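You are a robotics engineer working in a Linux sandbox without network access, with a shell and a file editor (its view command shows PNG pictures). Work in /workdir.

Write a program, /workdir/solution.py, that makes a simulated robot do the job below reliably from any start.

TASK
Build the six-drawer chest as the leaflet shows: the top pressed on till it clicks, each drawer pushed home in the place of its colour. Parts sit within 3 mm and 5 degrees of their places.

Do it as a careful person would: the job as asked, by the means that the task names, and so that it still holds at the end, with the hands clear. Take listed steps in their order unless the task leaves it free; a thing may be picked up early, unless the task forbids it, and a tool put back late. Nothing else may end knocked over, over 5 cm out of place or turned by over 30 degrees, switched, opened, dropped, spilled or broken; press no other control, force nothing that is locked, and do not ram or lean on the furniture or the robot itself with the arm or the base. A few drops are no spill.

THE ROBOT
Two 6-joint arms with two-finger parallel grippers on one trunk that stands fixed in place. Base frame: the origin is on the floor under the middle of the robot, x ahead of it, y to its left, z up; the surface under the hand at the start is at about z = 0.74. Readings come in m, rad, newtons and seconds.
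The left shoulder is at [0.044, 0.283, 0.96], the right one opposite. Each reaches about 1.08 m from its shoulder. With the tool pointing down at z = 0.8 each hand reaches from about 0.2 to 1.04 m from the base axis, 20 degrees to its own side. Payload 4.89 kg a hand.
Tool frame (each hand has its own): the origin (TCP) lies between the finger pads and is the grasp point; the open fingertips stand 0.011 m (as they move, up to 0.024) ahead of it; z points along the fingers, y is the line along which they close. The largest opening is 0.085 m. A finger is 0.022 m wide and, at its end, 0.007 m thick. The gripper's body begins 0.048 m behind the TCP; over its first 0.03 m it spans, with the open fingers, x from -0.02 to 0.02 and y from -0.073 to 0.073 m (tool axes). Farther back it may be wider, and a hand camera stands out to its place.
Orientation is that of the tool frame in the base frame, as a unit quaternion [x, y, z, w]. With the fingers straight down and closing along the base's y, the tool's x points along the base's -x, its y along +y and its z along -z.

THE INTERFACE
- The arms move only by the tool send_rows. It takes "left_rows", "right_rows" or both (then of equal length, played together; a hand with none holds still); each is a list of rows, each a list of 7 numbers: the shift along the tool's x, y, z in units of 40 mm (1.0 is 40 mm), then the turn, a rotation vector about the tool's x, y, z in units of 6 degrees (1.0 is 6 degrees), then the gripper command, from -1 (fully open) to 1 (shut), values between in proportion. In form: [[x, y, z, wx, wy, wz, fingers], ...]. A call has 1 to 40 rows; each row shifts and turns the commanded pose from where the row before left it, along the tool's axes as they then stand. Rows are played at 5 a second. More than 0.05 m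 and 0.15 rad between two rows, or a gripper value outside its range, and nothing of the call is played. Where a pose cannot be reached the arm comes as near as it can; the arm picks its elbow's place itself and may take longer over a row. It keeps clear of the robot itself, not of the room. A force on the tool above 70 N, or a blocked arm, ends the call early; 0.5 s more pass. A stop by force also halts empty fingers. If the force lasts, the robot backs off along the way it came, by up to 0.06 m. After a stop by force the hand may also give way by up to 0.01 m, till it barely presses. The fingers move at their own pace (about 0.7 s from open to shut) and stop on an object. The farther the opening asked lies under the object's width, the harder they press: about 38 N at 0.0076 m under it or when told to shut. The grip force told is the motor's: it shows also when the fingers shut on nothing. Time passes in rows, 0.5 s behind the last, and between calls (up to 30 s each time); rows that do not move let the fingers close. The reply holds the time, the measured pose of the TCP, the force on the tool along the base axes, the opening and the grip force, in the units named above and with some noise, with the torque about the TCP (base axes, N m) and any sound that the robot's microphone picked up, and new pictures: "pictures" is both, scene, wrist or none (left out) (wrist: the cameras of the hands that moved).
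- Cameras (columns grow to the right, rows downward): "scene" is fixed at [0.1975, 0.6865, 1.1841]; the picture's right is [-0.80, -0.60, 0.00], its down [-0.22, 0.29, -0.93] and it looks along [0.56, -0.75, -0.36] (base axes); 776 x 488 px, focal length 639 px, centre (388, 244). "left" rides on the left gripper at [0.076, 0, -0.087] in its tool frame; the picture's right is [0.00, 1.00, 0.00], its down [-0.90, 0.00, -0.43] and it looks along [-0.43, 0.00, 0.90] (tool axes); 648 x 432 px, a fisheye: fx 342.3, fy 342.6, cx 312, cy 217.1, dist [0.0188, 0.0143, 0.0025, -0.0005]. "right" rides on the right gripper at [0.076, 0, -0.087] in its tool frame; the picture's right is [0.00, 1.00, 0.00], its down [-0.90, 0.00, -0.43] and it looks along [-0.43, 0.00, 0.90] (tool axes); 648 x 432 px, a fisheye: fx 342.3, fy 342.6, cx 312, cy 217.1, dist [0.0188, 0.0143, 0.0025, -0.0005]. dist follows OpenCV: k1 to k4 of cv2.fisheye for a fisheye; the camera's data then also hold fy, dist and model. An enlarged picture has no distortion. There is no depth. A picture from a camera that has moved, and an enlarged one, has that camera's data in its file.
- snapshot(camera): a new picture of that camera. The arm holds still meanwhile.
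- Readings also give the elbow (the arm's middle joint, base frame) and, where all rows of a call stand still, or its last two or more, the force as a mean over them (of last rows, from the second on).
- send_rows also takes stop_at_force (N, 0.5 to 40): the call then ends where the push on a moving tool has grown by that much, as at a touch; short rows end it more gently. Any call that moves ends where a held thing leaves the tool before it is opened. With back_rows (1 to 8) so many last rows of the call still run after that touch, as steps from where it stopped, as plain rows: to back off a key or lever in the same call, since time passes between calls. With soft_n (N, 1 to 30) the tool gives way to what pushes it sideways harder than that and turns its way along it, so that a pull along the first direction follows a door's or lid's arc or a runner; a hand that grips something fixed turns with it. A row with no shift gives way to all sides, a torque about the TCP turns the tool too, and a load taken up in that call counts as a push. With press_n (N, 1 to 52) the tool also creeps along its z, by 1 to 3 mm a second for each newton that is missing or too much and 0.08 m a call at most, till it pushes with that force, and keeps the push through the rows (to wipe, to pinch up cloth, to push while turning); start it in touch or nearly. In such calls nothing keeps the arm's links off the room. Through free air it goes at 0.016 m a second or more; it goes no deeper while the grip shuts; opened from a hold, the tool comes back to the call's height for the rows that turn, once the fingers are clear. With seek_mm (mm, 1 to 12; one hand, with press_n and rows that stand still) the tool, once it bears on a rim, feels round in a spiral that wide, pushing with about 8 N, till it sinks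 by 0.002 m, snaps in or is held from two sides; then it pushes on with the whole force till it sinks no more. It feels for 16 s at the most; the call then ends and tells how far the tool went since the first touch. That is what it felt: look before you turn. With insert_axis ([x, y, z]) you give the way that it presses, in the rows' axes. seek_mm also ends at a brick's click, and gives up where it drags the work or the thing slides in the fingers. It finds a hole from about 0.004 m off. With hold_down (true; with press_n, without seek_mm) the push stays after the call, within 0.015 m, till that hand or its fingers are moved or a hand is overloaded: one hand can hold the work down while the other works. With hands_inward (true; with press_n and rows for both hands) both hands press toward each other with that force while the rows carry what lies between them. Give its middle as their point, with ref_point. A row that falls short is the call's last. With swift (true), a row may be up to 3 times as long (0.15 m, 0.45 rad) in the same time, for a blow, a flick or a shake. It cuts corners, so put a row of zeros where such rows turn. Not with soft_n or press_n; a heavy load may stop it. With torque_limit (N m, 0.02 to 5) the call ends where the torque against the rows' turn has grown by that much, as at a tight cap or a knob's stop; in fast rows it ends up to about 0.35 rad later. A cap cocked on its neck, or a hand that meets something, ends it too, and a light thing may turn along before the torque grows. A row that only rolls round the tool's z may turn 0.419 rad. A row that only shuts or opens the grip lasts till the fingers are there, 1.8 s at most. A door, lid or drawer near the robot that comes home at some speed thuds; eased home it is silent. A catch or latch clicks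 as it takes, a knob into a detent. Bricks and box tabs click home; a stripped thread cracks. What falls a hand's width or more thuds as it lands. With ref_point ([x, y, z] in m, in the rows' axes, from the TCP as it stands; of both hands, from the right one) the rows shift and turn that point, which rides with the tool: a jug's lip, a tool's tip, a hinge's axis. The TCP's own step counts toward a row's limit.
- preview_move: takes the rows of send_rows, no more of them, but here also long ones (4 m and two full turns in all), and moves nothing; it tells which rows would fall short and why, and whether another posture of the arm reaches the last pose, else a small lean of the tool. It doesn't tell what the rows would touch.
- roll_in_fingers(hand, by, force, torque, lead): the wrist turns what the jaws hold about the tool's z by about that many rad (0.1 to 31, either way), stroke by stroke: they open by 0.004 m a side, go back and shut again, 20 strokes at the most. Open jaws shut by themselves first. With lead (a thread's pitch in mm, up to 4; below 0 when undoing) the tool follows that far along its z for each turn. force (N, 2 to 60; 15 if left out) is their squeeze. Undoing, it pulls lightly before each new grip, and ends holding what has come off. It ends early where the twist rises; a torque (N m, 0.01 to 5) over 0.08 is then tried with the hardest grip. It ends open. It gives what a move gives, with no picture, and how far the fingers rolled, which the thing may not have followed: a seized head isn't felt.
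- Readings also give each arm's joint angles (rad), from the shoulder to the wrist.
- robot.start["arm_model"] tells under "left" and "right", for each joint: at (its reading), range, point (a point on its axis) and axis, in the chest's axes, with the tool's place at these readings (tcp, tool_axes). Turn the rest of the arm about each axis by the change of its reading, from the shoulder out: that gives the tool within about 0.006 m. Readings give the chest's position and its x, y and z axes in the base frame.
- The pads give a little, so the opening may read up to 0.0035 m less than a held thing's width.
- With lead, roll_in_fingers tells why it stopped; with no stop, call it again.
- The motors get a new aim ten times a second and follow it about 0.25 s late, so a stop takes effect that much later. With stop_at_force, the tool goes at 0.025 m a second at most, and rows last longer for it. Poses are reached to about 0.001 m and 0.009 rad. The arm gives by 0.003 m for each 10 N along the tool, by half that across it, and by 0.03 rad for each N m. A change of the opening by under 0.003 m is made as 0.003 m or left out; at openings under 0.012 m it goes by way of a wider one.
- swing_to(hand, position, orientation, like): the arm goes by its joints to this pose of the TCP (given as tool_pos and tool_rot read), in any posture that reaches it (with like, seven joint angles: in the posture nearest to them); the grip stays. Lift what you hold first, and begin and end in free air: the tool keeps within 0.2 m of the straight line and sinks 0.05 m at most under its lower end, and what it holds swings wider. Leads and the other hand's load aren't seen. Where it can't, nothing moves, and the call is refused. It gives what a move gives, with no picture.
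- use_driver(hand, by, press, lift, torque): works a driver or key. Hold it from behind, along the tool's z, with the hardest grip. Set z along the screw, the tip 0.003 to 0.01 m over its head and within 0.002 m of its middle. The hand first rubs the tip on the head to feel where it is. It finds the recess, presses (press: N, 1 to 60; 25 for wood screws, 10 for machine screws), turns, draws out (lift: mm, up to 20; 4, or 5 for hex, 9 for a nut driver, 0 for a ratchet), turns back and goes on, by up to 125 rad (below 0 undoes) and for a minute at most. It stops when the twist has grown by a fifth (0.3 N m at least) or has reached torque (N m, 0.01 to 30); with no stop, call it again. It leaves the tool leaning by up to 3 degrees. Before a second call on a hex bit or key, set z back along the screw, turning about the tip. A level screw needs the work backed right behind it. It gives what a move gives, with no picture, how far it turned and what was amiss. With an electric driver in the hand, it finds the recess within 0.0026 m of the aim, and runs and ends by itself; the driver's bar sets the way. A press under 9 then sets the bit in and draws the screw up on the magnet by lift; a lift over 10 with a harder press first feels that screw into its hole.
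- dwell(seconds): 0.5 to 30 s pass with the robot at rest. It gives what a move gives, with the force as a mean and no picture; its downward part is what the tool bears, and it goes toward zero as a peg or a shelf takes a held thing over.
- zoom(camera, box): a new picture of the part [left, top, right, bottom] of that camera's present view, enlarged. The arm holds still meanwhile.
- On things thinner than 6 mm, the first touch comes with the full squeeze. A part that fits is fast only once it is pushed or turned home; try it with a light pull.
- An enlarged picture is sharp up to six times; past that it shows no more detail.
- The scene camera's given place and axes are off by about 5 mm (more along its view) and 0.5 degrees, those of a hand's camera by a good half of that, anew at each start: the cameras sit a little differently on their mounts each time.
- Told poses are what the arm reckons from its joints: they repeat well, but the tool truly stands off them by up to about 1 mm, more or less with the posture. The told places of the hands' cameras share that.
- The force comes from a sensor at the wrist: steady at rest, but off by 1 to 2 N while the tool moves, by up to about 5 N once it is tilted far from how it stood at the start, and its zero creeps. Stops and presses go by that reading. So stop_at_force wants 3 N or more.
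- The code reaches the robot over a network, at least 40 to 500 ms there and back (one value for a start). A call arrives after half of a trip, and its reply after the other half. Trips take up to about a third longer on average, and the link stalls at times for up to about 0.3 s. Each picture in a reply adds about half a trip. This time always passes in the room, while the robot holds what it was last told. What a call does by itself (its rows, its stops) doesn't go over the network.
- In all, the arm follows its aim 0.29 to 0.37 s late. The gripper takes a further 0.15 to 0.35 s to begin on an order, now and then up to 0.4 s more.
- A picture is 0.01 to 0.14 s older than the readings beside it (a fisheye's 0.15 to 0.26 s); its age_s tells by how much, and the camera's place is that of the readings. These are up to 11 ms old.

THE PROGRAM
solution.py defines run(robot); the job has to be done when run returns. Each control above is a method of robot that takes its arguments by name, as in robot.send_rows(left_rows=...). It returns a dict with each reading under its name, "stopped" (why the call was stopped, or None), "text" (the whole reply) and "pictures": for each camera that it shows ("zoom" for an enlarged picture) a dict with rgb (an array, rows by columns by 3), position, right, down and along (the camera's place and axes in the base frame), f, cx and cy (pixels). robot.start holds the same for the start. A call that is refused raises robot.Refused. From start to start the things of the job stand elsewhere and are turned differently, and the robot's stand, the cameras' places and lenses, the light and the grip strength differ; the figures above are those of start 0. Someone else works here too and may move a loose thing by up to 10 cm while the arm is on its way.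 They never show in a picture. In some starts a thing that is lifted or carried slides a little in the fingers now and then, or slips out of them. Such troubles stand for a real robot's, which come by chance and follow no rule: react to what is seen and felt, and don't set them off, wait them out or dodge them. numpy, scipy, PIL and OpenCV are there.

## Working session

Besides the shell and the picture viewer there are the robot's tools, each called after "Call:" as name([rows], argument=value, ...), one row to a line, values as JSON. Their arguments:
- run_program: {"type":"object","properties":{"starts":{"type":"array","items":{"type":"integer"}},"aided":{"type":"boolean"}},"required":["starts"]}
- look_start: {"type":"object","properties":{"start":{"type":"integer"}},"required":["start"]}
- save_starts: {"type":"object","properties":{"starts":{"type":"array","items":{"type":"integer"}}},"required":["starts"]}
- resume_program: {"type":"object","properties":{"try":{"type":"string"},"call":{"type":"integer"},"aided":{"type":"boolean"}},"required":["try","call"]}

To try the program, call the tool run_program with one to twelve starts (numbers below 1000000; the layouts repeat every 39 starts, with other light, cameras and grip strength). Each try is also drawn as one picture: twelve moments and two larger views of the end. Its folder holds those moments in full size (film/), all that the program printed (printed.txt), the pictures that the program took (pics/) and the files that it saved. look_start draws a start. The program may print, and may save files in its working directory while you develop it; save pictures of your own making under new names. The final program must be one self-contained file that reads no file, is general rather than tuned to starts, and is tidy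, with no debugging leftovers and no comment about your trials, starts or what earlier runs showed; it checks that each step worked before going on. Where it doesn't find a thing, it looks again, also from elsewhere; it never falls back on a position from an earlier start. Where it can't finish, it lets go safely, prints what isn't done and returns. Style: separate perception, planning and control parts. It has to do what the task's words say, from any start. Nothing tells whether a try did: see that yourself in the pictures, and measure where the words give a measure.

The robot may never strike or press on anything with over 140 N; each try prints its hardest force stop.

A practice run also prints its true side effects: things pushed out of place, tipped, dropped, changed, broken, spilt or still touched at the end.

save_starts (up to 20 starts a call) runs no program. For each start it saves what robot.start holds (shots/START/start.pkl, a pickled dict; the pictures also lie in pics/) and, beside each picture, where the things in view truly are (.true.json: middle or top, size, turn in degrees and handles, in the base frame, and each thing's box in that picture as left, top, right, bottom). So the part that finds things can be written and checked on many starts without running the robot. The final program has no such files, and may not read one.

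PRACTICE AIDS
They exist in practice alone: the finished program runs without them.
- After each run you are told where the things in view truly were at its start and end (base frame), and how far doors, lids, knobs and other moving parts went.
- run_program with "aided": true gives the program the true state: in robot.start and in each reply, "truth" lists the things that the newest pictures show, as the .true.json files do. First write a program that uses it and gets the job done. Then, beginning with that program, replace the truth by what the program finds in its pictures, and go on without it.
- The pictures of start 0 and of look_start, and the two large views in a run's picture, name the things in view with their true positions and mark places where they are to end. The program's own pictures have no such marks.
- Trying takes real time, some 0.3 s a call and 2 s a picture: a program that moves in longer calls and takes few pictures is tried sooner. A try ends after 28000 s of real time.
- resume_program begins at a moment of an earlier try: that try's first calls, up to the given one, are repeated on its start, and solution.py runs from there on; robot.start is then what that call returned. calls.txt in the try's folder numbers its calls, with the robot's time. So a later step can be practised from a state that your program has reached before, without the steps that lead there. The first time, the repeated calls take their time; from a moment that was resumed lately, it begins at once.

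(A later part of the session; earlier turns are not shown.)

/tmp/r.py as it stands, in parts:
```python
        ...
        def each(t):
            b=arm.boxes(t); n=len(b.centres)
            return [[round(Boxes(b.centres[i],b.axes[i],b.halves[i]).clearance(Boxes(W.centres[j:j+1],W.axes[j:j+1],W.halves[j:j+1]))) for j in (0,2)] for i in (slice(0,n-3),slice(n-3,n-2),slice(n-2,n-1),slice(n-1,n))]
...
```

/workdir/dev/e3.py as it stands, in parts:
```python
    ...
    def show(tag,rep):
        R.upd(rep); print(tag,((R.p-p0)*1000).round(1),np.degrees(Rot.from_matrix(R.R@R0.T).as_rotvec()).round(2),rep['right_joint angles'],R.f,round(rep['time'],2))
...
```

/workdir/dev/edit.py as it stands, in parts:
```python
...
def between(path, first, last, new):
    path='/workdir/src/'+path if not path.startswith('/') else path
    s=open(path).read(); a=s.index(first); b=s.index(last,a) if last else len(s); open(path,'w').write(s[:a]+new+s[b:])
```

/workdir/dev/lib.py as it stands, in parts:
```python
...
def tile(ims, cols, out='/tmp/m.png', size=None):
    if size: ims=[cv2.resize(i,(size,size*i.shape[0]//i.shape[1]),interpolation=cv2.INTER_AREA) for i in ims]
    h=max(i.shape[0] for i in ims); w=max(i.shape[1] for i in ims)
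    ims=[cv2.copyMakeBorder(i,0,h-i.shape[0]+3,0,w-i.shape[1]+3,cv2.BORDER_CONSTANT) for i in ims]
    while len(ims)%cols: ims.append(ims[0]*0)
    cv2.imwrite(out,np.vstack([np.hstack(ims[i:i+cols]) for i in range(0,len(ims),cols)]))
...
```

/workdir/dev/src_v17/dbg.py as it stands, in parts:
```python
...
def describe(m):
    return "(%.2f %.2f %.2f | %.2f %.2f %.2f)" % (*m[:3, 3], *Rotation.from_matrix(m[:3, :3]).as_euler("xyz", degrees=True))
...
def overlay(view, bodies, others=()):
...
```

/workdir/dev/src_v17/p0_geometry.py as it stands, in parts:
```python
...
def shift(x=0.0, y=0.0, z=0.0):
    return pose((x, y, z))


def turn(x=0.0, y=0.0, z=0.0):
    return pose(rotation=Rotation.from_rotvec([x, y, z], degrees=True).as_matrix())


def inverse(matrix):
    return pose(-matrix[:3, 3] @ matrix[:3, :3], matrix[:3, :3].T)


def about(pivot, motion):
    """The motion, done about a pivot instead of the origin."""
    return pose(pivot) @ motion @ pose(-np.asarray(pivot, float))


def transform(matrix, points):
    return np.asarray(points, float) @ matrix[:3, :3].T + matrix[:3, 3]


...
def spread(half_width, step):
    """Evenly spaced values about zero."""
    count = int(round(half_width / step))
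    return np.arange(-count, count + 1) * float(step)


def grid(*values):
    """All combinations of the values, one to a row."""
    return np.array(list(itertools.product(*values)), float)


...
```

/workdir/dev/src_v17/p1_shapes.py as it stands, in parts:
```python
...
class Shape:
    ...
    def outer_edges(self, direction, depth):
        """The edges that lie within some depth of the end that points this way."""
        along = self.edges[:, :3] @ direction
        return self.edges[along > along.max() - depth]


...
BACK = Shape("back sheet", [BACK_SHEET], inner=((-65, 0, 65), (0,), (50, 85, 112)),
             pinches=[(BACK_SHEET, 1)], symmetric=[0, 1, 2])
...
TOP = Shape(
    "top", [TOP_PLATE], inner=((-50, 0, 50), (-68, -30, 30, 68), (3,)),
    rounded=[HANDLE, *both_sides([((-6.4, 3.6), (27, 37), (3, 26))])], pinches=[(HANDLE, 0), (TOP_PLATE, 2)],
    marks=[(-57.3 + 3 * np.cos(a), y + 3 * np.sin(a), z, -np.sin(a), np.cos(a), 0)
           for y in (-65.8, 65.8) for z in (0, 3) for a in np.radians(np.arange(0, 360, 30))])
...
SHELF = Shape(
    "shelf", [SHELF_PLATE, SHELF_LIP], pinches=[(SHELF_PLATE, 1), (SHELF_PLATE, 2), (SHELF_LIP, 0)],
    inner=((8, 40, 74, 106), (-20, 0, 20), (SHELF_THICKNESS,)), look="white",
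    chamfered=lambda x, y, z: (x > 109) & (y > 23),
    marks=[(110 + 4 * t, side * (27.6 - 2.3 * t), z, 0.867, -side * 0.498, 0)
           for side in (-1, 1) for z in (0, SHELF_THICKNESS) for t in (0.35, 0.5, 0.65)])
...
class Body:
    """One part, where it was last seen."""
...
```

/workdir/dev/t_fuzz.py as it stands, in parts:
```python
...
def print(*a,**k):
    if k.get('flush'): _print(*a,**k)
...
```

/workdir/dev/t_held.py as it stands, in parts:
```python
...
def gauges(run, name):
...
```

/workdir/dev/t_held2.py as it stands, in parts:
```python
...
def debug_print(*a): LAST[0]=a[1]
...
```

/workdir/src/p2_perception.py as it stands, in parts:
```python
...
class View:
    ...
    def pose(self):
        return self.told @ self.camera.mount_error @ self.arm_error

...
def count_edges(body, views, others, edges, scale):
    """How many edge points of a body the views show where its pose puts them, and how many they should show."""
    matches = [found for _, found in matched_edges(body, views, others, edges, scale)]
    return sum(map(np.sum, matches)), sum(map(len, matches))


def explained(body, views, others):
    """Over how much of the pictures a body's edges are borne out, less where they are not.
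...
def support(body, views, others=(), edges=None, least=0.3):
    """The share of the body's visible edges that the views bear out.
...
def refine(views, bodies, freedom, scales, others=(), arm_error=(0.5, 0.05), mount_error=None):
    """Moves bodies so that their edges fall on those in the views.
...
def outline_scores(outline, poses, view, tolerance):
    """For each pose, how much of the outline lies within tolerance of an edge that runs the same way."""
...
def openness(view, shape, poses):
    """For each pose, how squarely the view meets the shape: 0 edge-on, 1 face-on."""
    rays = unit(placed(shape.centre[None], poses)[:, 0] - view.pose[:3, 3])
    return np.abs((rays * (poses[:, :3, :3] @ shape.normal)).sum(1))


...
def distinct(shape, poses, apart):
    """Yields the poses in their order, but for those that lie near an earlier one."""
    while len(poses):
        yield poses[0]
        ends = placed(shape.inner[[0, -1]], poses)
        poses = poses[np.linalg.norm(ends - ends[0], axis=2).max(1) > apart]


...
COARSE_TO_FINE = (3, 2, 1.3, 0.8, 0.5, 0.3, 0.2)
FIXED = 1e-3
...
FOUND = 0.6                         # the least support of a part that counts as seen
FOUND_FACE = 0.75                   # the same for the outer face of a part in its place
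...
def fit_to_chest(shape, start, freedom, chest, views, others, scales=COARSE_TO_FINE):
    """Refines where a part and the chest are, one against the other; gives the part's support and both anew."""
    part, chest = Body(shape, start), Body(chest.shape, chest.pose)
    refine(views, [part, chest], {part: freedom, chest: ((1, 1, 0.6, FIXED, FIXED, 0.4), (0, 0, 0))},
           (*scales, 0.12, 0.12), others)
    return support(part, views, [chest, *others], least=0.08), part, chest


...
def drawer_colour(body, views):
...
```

View /tmp/m.png

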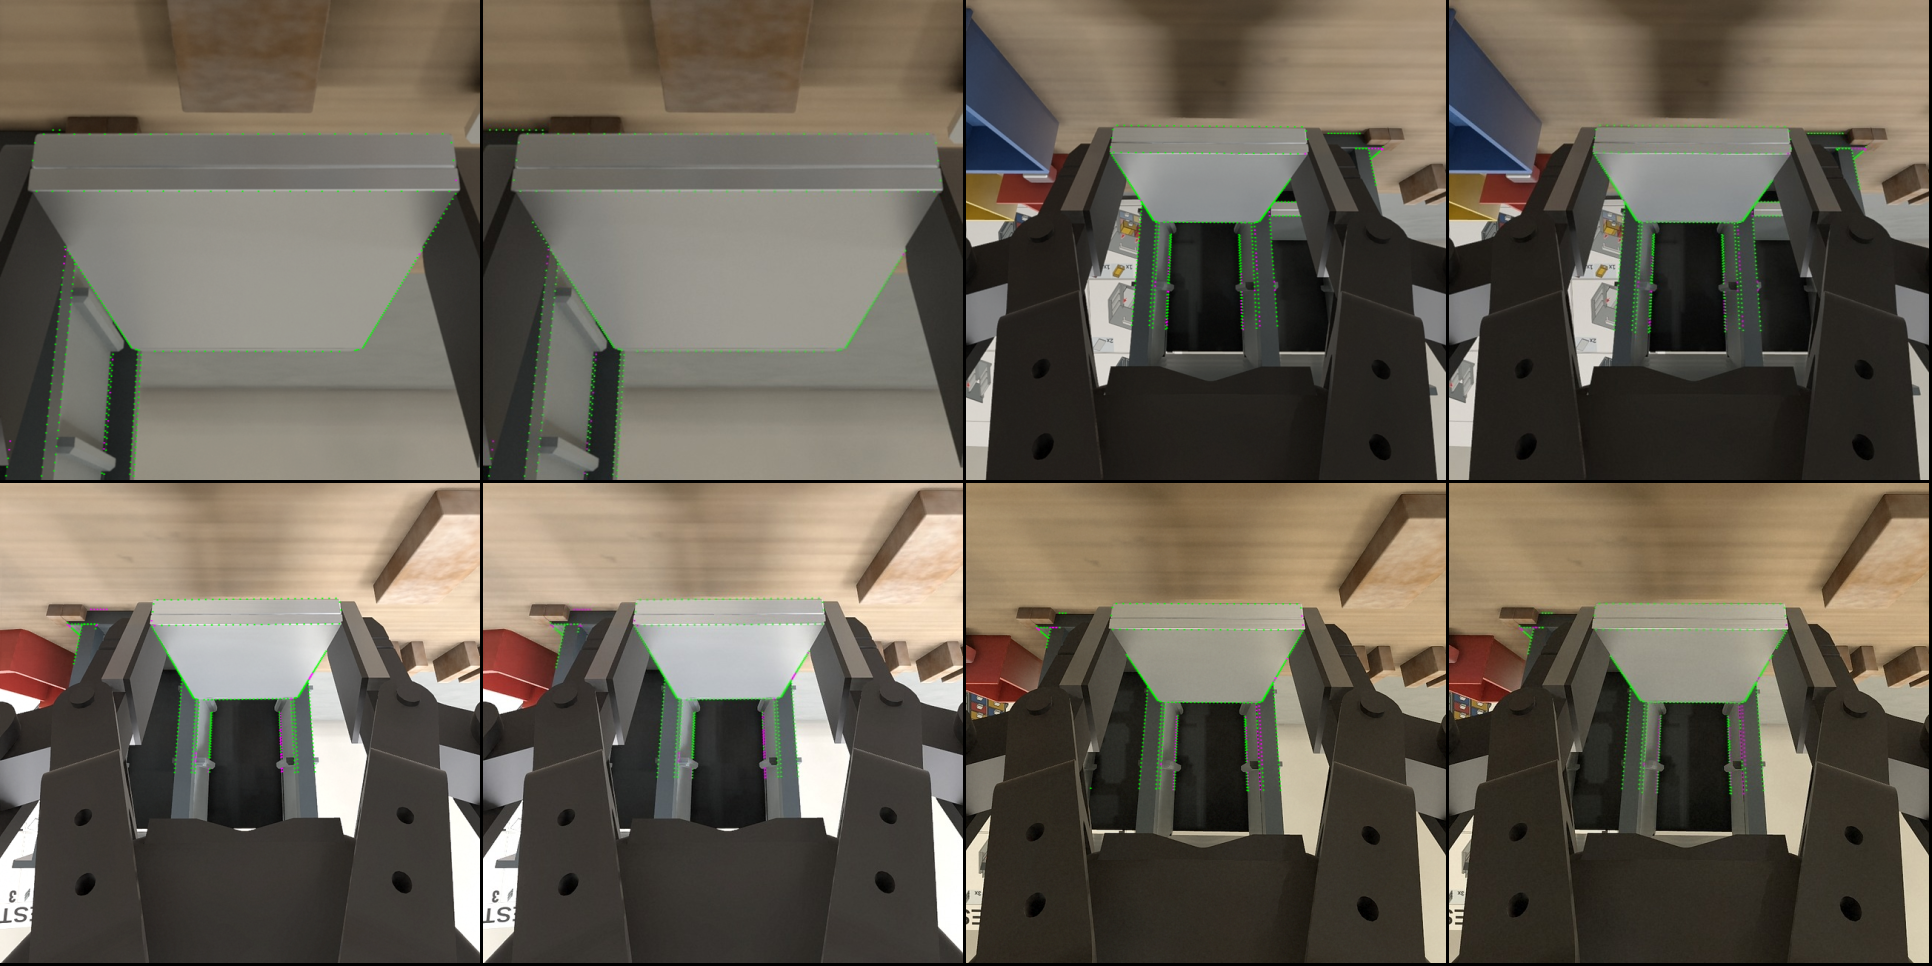

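```bash
cd /workdir; cat > /tmp/e.py <<'EOF'
exec(open('/workdir/dev/edit.py').read())
between('p2_perception.py','def fit_to_chest(','def drawer_colour(','''def fit_to_chest(shape, start, freedom, chest, views, others, scales=COARSE_TO_FINE):
    """Refines where a part and the chest are, one against the other; gives the part's support and both anew."""
    part, chest = Body(shape, start), Body(chest.shape, chest.pose)
    refine(views, [part, chest], {part: freedom, chest: ((1, 1, 0.6, FIXED, FIXED, 0.4), (0, 0, 0))},
           (*scales, 0.12, 0.12), others)
    return support(part, views, [chest, *others], least=0.08), part, chest


def fit_held(part, tool, outward, chest, views, others):
    """Fits a held part, which can slide along the pads and turn about their normal, but hardly otherwise.

    The holding hand's own camera has a pinched sheet edge-on, and alone tells nothing of such a slide.
    """
    def fit(start, scales):
        rating, guess, backdrop = fit_to_chest(shape, start, freedom, chest, views, others, scales)
        evidence = explained(guess, views, [backdrop, *others]) + 0.3 * explained(backdrop, views, [guess, *others])
        return evidence, rating, guess.pose, backdrop.pose

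    def slides():
        turned = np.array([about(in_part[:3, 3], turn(*angle * normal)) for angle in spread(30, 2)])
        slid = np.array([pose(way) for way in grid(spread(60, 3), spread(15, 3)) @ (np.cross(normal, outward), outward)])
        poses = part.pose @ (turned[:, None] @ slid).reshape(-1, 4, 4)
        scores = sum(outline_scores(shape.outline[:120], poses, view, 1.5)
                     * np.minimum(0.5 + 4 * openness(view, shape, poses), 1) for view in views)
        return itertools.islice(distinct(shape, poses[np.argsort(-scores)], 5), 6)

    shape, in_part = part.shape, inverse(part.pose) @ tool
    normal = np.abs(in_part[:3, 1]).round()
    edge_on = len(views) == 1 and shape in (BACK, TOP, SHELF) and normal @ shape.normal
    slide, twist = (FIXED, FIXED) if edge_on else (3.0, 4.0)
    freedom = (*np.where(normal, 0.4, slide), *np.where(normal, twist, 0.6)), in_part[:3, 3]
    fits = [fit(part.pose, COARSE_TO_FINE)]
    _, rating, first, _ = fits[0]
    if not edge_on and (rating < 0.9 or np.linalg.norm(transform(first, shape.centre) - part.centre) > 3):
        fits += [fit(start, COARSE_TO_FINE[2:]) for start in (part.pose, *slides())]
    debug_print("    fits", [(round(float(each[1]), 2), round(each[0])) for each in fits])  # DBG
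    _, rating, part.pose, chest.pose = max(fits, key=lambda each: each[0])
    return rating


def fit_inserted(part, seat, outward, distances, chest, views, others):
    """Fits a part that stands out of its seat by about one of the distances; tells whether it is there.

    The chest's own edges lend support to the sides of a part that is not, so its outer face has to show.
    """
    shape, fits = part.shape, []
    freedom = (*np.maximum((0.5, 1.0, 0.3), 4 * np.abs(outward)), 0.6, 0.6, 0.8), shape.centre
    for distance in distances:
        rating, guess, backdrop = fit_to_chest(shape, chest.pose @ seat @ pose(distance * outward), freedom, chest, views, others)
        face = support(guess, views, [backdrop, *others], shape.outer_edges(outward, 3.1), least=0.4)
        fits.append((rating, face, guess.pose, backdrop.pose))
        if rating >= 0.8:
            break
    debug_print("    fits", [(round(float(each[0]), 2), round(float(each[1]), 2)) for each in fits])  # DBG
    rating, face, part.pose, chest.pose = max(fits, key=lambda each: each[0])
    return rating >= FOUND and face >= FOUND_FACE


''')
EOF
python3 /tmp/e.py
export OMP_NUM_THREADS=1; (python3 dev/t_held2.py shelf 028_start43 028_start50 028_start56 028_start42 028_start78 024_start53 024_start42 > /tmp/a.txt 2>&1 & python3 dev/t_held2.py shelf 028_start83 028_start84 028_start85 028_start86 028_start79 024_start54 > /tmp/b.txt 2>&1; wait); cat /tmp/a.txt /tmp/b.txt | cut -c1-200
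```

```text
024_start42 d041_gauge_shelf.jpg 0 r 0.75 (was 0.85) err 8.4 (-8.06 0.25 -1.44 | 0.39 -1.43 -0.57) 
      from (-1.28 0.16 -0.83 | 0.43 0.37 -0.12) [(0.84, 26), (0.84, 26), (0.85, 27), (0.81, 17), (0.68, 21), (0.75, 35), (0.72, 19), (0.62, 17)]
024_start42 d041_gauge_shelf.jpg 1 r 0.74 (was 0.85) err 8.5 (-8.15 0.21 -1.41 | 0.33 -1.42 -0.60) 
      from (3.93 -0.00 -4.08 | -0.00 4.12 -0.00) [(0.85, 30), (0.85, 30), (0.85, 28), (0.83, 21), (0.69, 23), (0.74, 34), (0.72, 18), (0.63, 17)]
024_start42 d041_gauge_shelf.jpg 2 r 0.74 (was 0.85) err 8.6 (-8.24 0.23 -1.36 | 0.33 -1.41 -0.61) 
      from (1.28 0.00 -3.38 | 0.00 -2.32 -0.00) [(0.85, 29), (0.72, 17), (0.85, 29), (0.83, 22), (0.72, 18), (0.74, 34), (0.69, 21), (0.67, 13)]
shelf 159 bad 3 missed 0 173 s
028_start79 d031_gauge_shelf.jpg 0 r 1.00 (was 0.99) err 40.5 (-11.67 0.24 -0.21 | 0.28 -19.88 -0.23) 
      from (-12.09 -0.04 -0.61 | -0.13 -19.83 0.07) [(0.74, 76), (1.0, 110), (1.0, 110), (0.87, 91), (0.99, 108), (0.64, 26), (0.78, 68), (0.74, 79)]
028_start79 d031_gauge_shelf.jpg 1 r 1.00 (was 0.99) err 40.5 (-11.66 0.19 -0.20 | 0.28 -19.88 -0.23) 
      from (1.33 -0.00 9.97 | 0.00 -3.15 0.00) [(0.67, 4), (0.67, 4), (1.0, 110), (0.87, 91), (0.81, 76), (0.69, 80), (0.64, 26), (0.99, 109)]
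028_start79 d031_gauge_shelf.jpg 2 r 1.00 (was 0.99) err 40.4 (-11.57 0.20 -0.21 | 0.29 -19.88 -0.23) 
      from (1.13 0.00 -1.75 | 0.00 4.53 0.00) [(0.93, 50), (0.93, 50), (1.0, 110), (0.87, 90), (0.68, 61), (0.56, 24), (0.68, 80), (0.63, 31)]
028_start79 d032_gauge_shelf.jpg 2 r 1.00 (was 0.99) err 39.3 (-8.74 0.28 -0.11 | 0.09 -19.91 -0.16) 
      from (15.94 0.00 2.96 | 0.00 -16.13 0.00) [(0.6, 20), (0.18, -8), (1.0, 78), (0.66, 35), (1.0, 78), (0.55, 27), (0.66, 24), (0.6, 42)]
028_start79 d033_gauge_shelf.jpg 0 r 1.00 (was 0.89) err 55.6 (-4.60 0.32 0.48 | 0.03 -29.30 0.10) 
      from (3.05 0.04 2.91 | -0.12 0.50 0.02) [(0.73, 10), (0.95, 19), (1.0, 80), (1.0, 80), (1.0, 80), (0.6, 19), (0.56, 11), (0.71, 42)]
028_start79 d033_gauge_shelf.jpg 1 r 1.00 (was 0.89) err 55.6 (-4.76 0.31 0.42 | 0.04 -29.29 0.10) 
      from (-1.97 0.00 2.95 | 0.00 -2.00 -0.00) [(0.91, 10), (0.58, -2), (1.0, 80), (1.0, 80), (0.68, 31), (0.7, 43), (0.64, 14), (0.61, 53)]
028_start79 d033_gauge_shelf.jpg 2 r 1.00 (was 0.89) err 55.5 (-4.50 0.30 0.46 | 0.04 -29.31 0.11) 
      from (5.82 0.00 4.15 | 0.00 -1.22 0.00) [(0.52, 7), (0.3, -18), (1.0, 80), (0.71, 44), (0.87, 54), (0.54, 6), (0.55, 14), (0.68, 31)]
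028_start79 d034_gauge_shelf.jpg 0 r 1.00 (was 0.90) err 59.0 (-2.96 0.08 0.46 | 0.03 -31.55 -0.06) 
      from (1.48 -0.12 0.76 | -0.10 -0.36 -0.05) [(0.8, 24), (0.88, 23), (1.0, 80), (0.76, 29), (0.7, 30), (0.58, 22), (0.62, 18), (0.63, -1)]
028_start79 d034_gauge_shelf.jpg 1 r 1.00 (was 0.90) err 59.0 (-2.86 0.13 0.46 | 0.04 -31.56 -0.06) 
      from (-1.00 0.00 -3.75 | 0.00 -2.80 -0.00) [(0.88, 3), (0.45, -4), (1.0, 79), (0.8, 63), (0.76, 30), (0.73, 42), (0.56, 15), (0.62, 20)]
028_start79 d034_gauge_shelf.jpg 2 r 0.59 (was 0.90) err 47.0 (-46.15 0.08 -9.37 | 0.14 -4.76 0.68) 
      from (-10.05 0.00 4.13 | -0.00 12.73 -0.00) [(0.49, -10), (0.44, -14), (0.59, 27), (0.53, 13), (0.66, 20), (0.52, 8), (0.57, 12), (0.56, 13)]
024_start54 d035_gauge_shelf.jpg 0 r 0.65 (was 1.00) err 41.2 (-3.34 0.44 -0.35 | -0.02 -22.09 0.10) 
      from (-0.40 0.14 -3.75 | 0.02 -20.96 -0.01) [(0.65, 85), (0.36, 14), (0.69, 77), (0.49, 47), (0.58, 63), (0.64, 78), (0.49, 47), (0.9, 66)]
024_start54 d035_gauge_shelf.jpg 1 r 1.00 (was 1.00) err 11.4 (0.16 -0.06 -0.05 | 0.02 -6.19 0.04) 
      from (4.36 0.00 2.57 | 0.00 2.23 0.00) [(0.76, 38), (0.48, 23), (0.85, 65), (0.99, 96), (0.91, 90), (0.35, 22), (0.86, 61), (1.0, 127)]
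024_start54 d035_gauge_shelf.jpg 2 r 1.00 (was 1.00) err 11.4 (-0.32 -0.06 -0.12 | 0.02 -6.18 0.03) 
      from (-15.05 0.00 1.04 | 0.00 -0.20 -0.00) [(0.94, 111), (0.94, 114), (0.71, 77), (0.87, 59), (0.71, 45), (0.87, 61), (0.59, 51), (1.0, 128)]
024_start54 d036_gauge_shelf.jpg 0 r 0.99 (was 0.98) err 10.3 (-0.36 -0.01 -0.01 | -0.04 -5.53 0.06) 
      from (-0.50 -0.03 -0.26 | -0.12 0.61 -0.04) [(0.41, 29), (0.42, 31), (0.42, 17), (0.24, -9), (0.99, 59), (0.49, 31), (0.99, 57), (0.45, 22)]
024_start54 d036_gauge_shelf.jpg 1 r 0.99 (was 0.98) err 10.3 (-0.60 -0.01 -0.01 | -0.01 -5.53 0.04) 
      from (-0.63 -0.00 -2.52 | -0.00 0.22 -0.00) [(0.43, 27), (0.66, 31), (0.51, 29), (0.39, 6), (0.43, 20), (0.48, 32), (0.99, 59), (0.48, 34)]
024_start54 d036_gauge_shelf.jpg 2 r 0.99 (was 0.98) err 4.3 (2.38 0.04 -0.03 | 0.15 -1.99 0.07) 
      from (2.41 0.00 -1.02 | -0.00 -3.71 0.00) [(0.99, 44)]
shelf 162 bad 15 missed 1 186 s
```

```bash
cd /workdir; cat > /tmp/t.py <<'EOF'
__name__='x'
exec(open('/workdir/dev/t_held.py').read())
ims=[]
for run,pat in (('024_start42','d041'),('024_start42','d040')):
    g=next(g for g in gauges(run,'shelf') if pat in g['file']); views=g['views']
    in_part=inverse(g['got'])@views[0].tool; print(describe(in_part))
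    for d in (0,-8):
      r,b,c=fit_to_chest(SHELF,g['got']@shift(d,0,d/5)@turn(y=d/5),((3,.4,3,.6,4,.6),in_part[:3,3]),g['scene'].chest(),views,[],COARSE_TO_FINE[2:])
      print(r,explained(b,views,[c]),explained(c,views,[b]),count_edges(c,views,[b],None,.2),describe(c.pose))
      ims+=[overlay(views[0],[b,c])]
tile(ims,2,size=648)
EOF
OMP_NUM_THREADS=1 python3 /tmp/t.py
```

```text
(4.23 -0.02 13.96 | 179.52 34.46 179.62)
0.8532608695652174 23 21 (np.int64(212), 256) (867.28 -19.69 753.76 | 0.00 -0.00 0.07)
0.7430167597765364 28 20 (np.int64(210), 256) (867.29 -19.86 753.77 | 0.00 -0.00 0.08)
(113.15 -0.08 11.97 | -178.86 -63.53 178.97)
0.7469586374695864 101 11 (np.int64(60), 71) (866.29 -20.47 753.68 | 0.00 -0.00 0.30)
0.6161137440758294 10 9 (np.int64(58), 70) (866.26 -19.46 753.86 | 0.00 -0.00 0.32)
```

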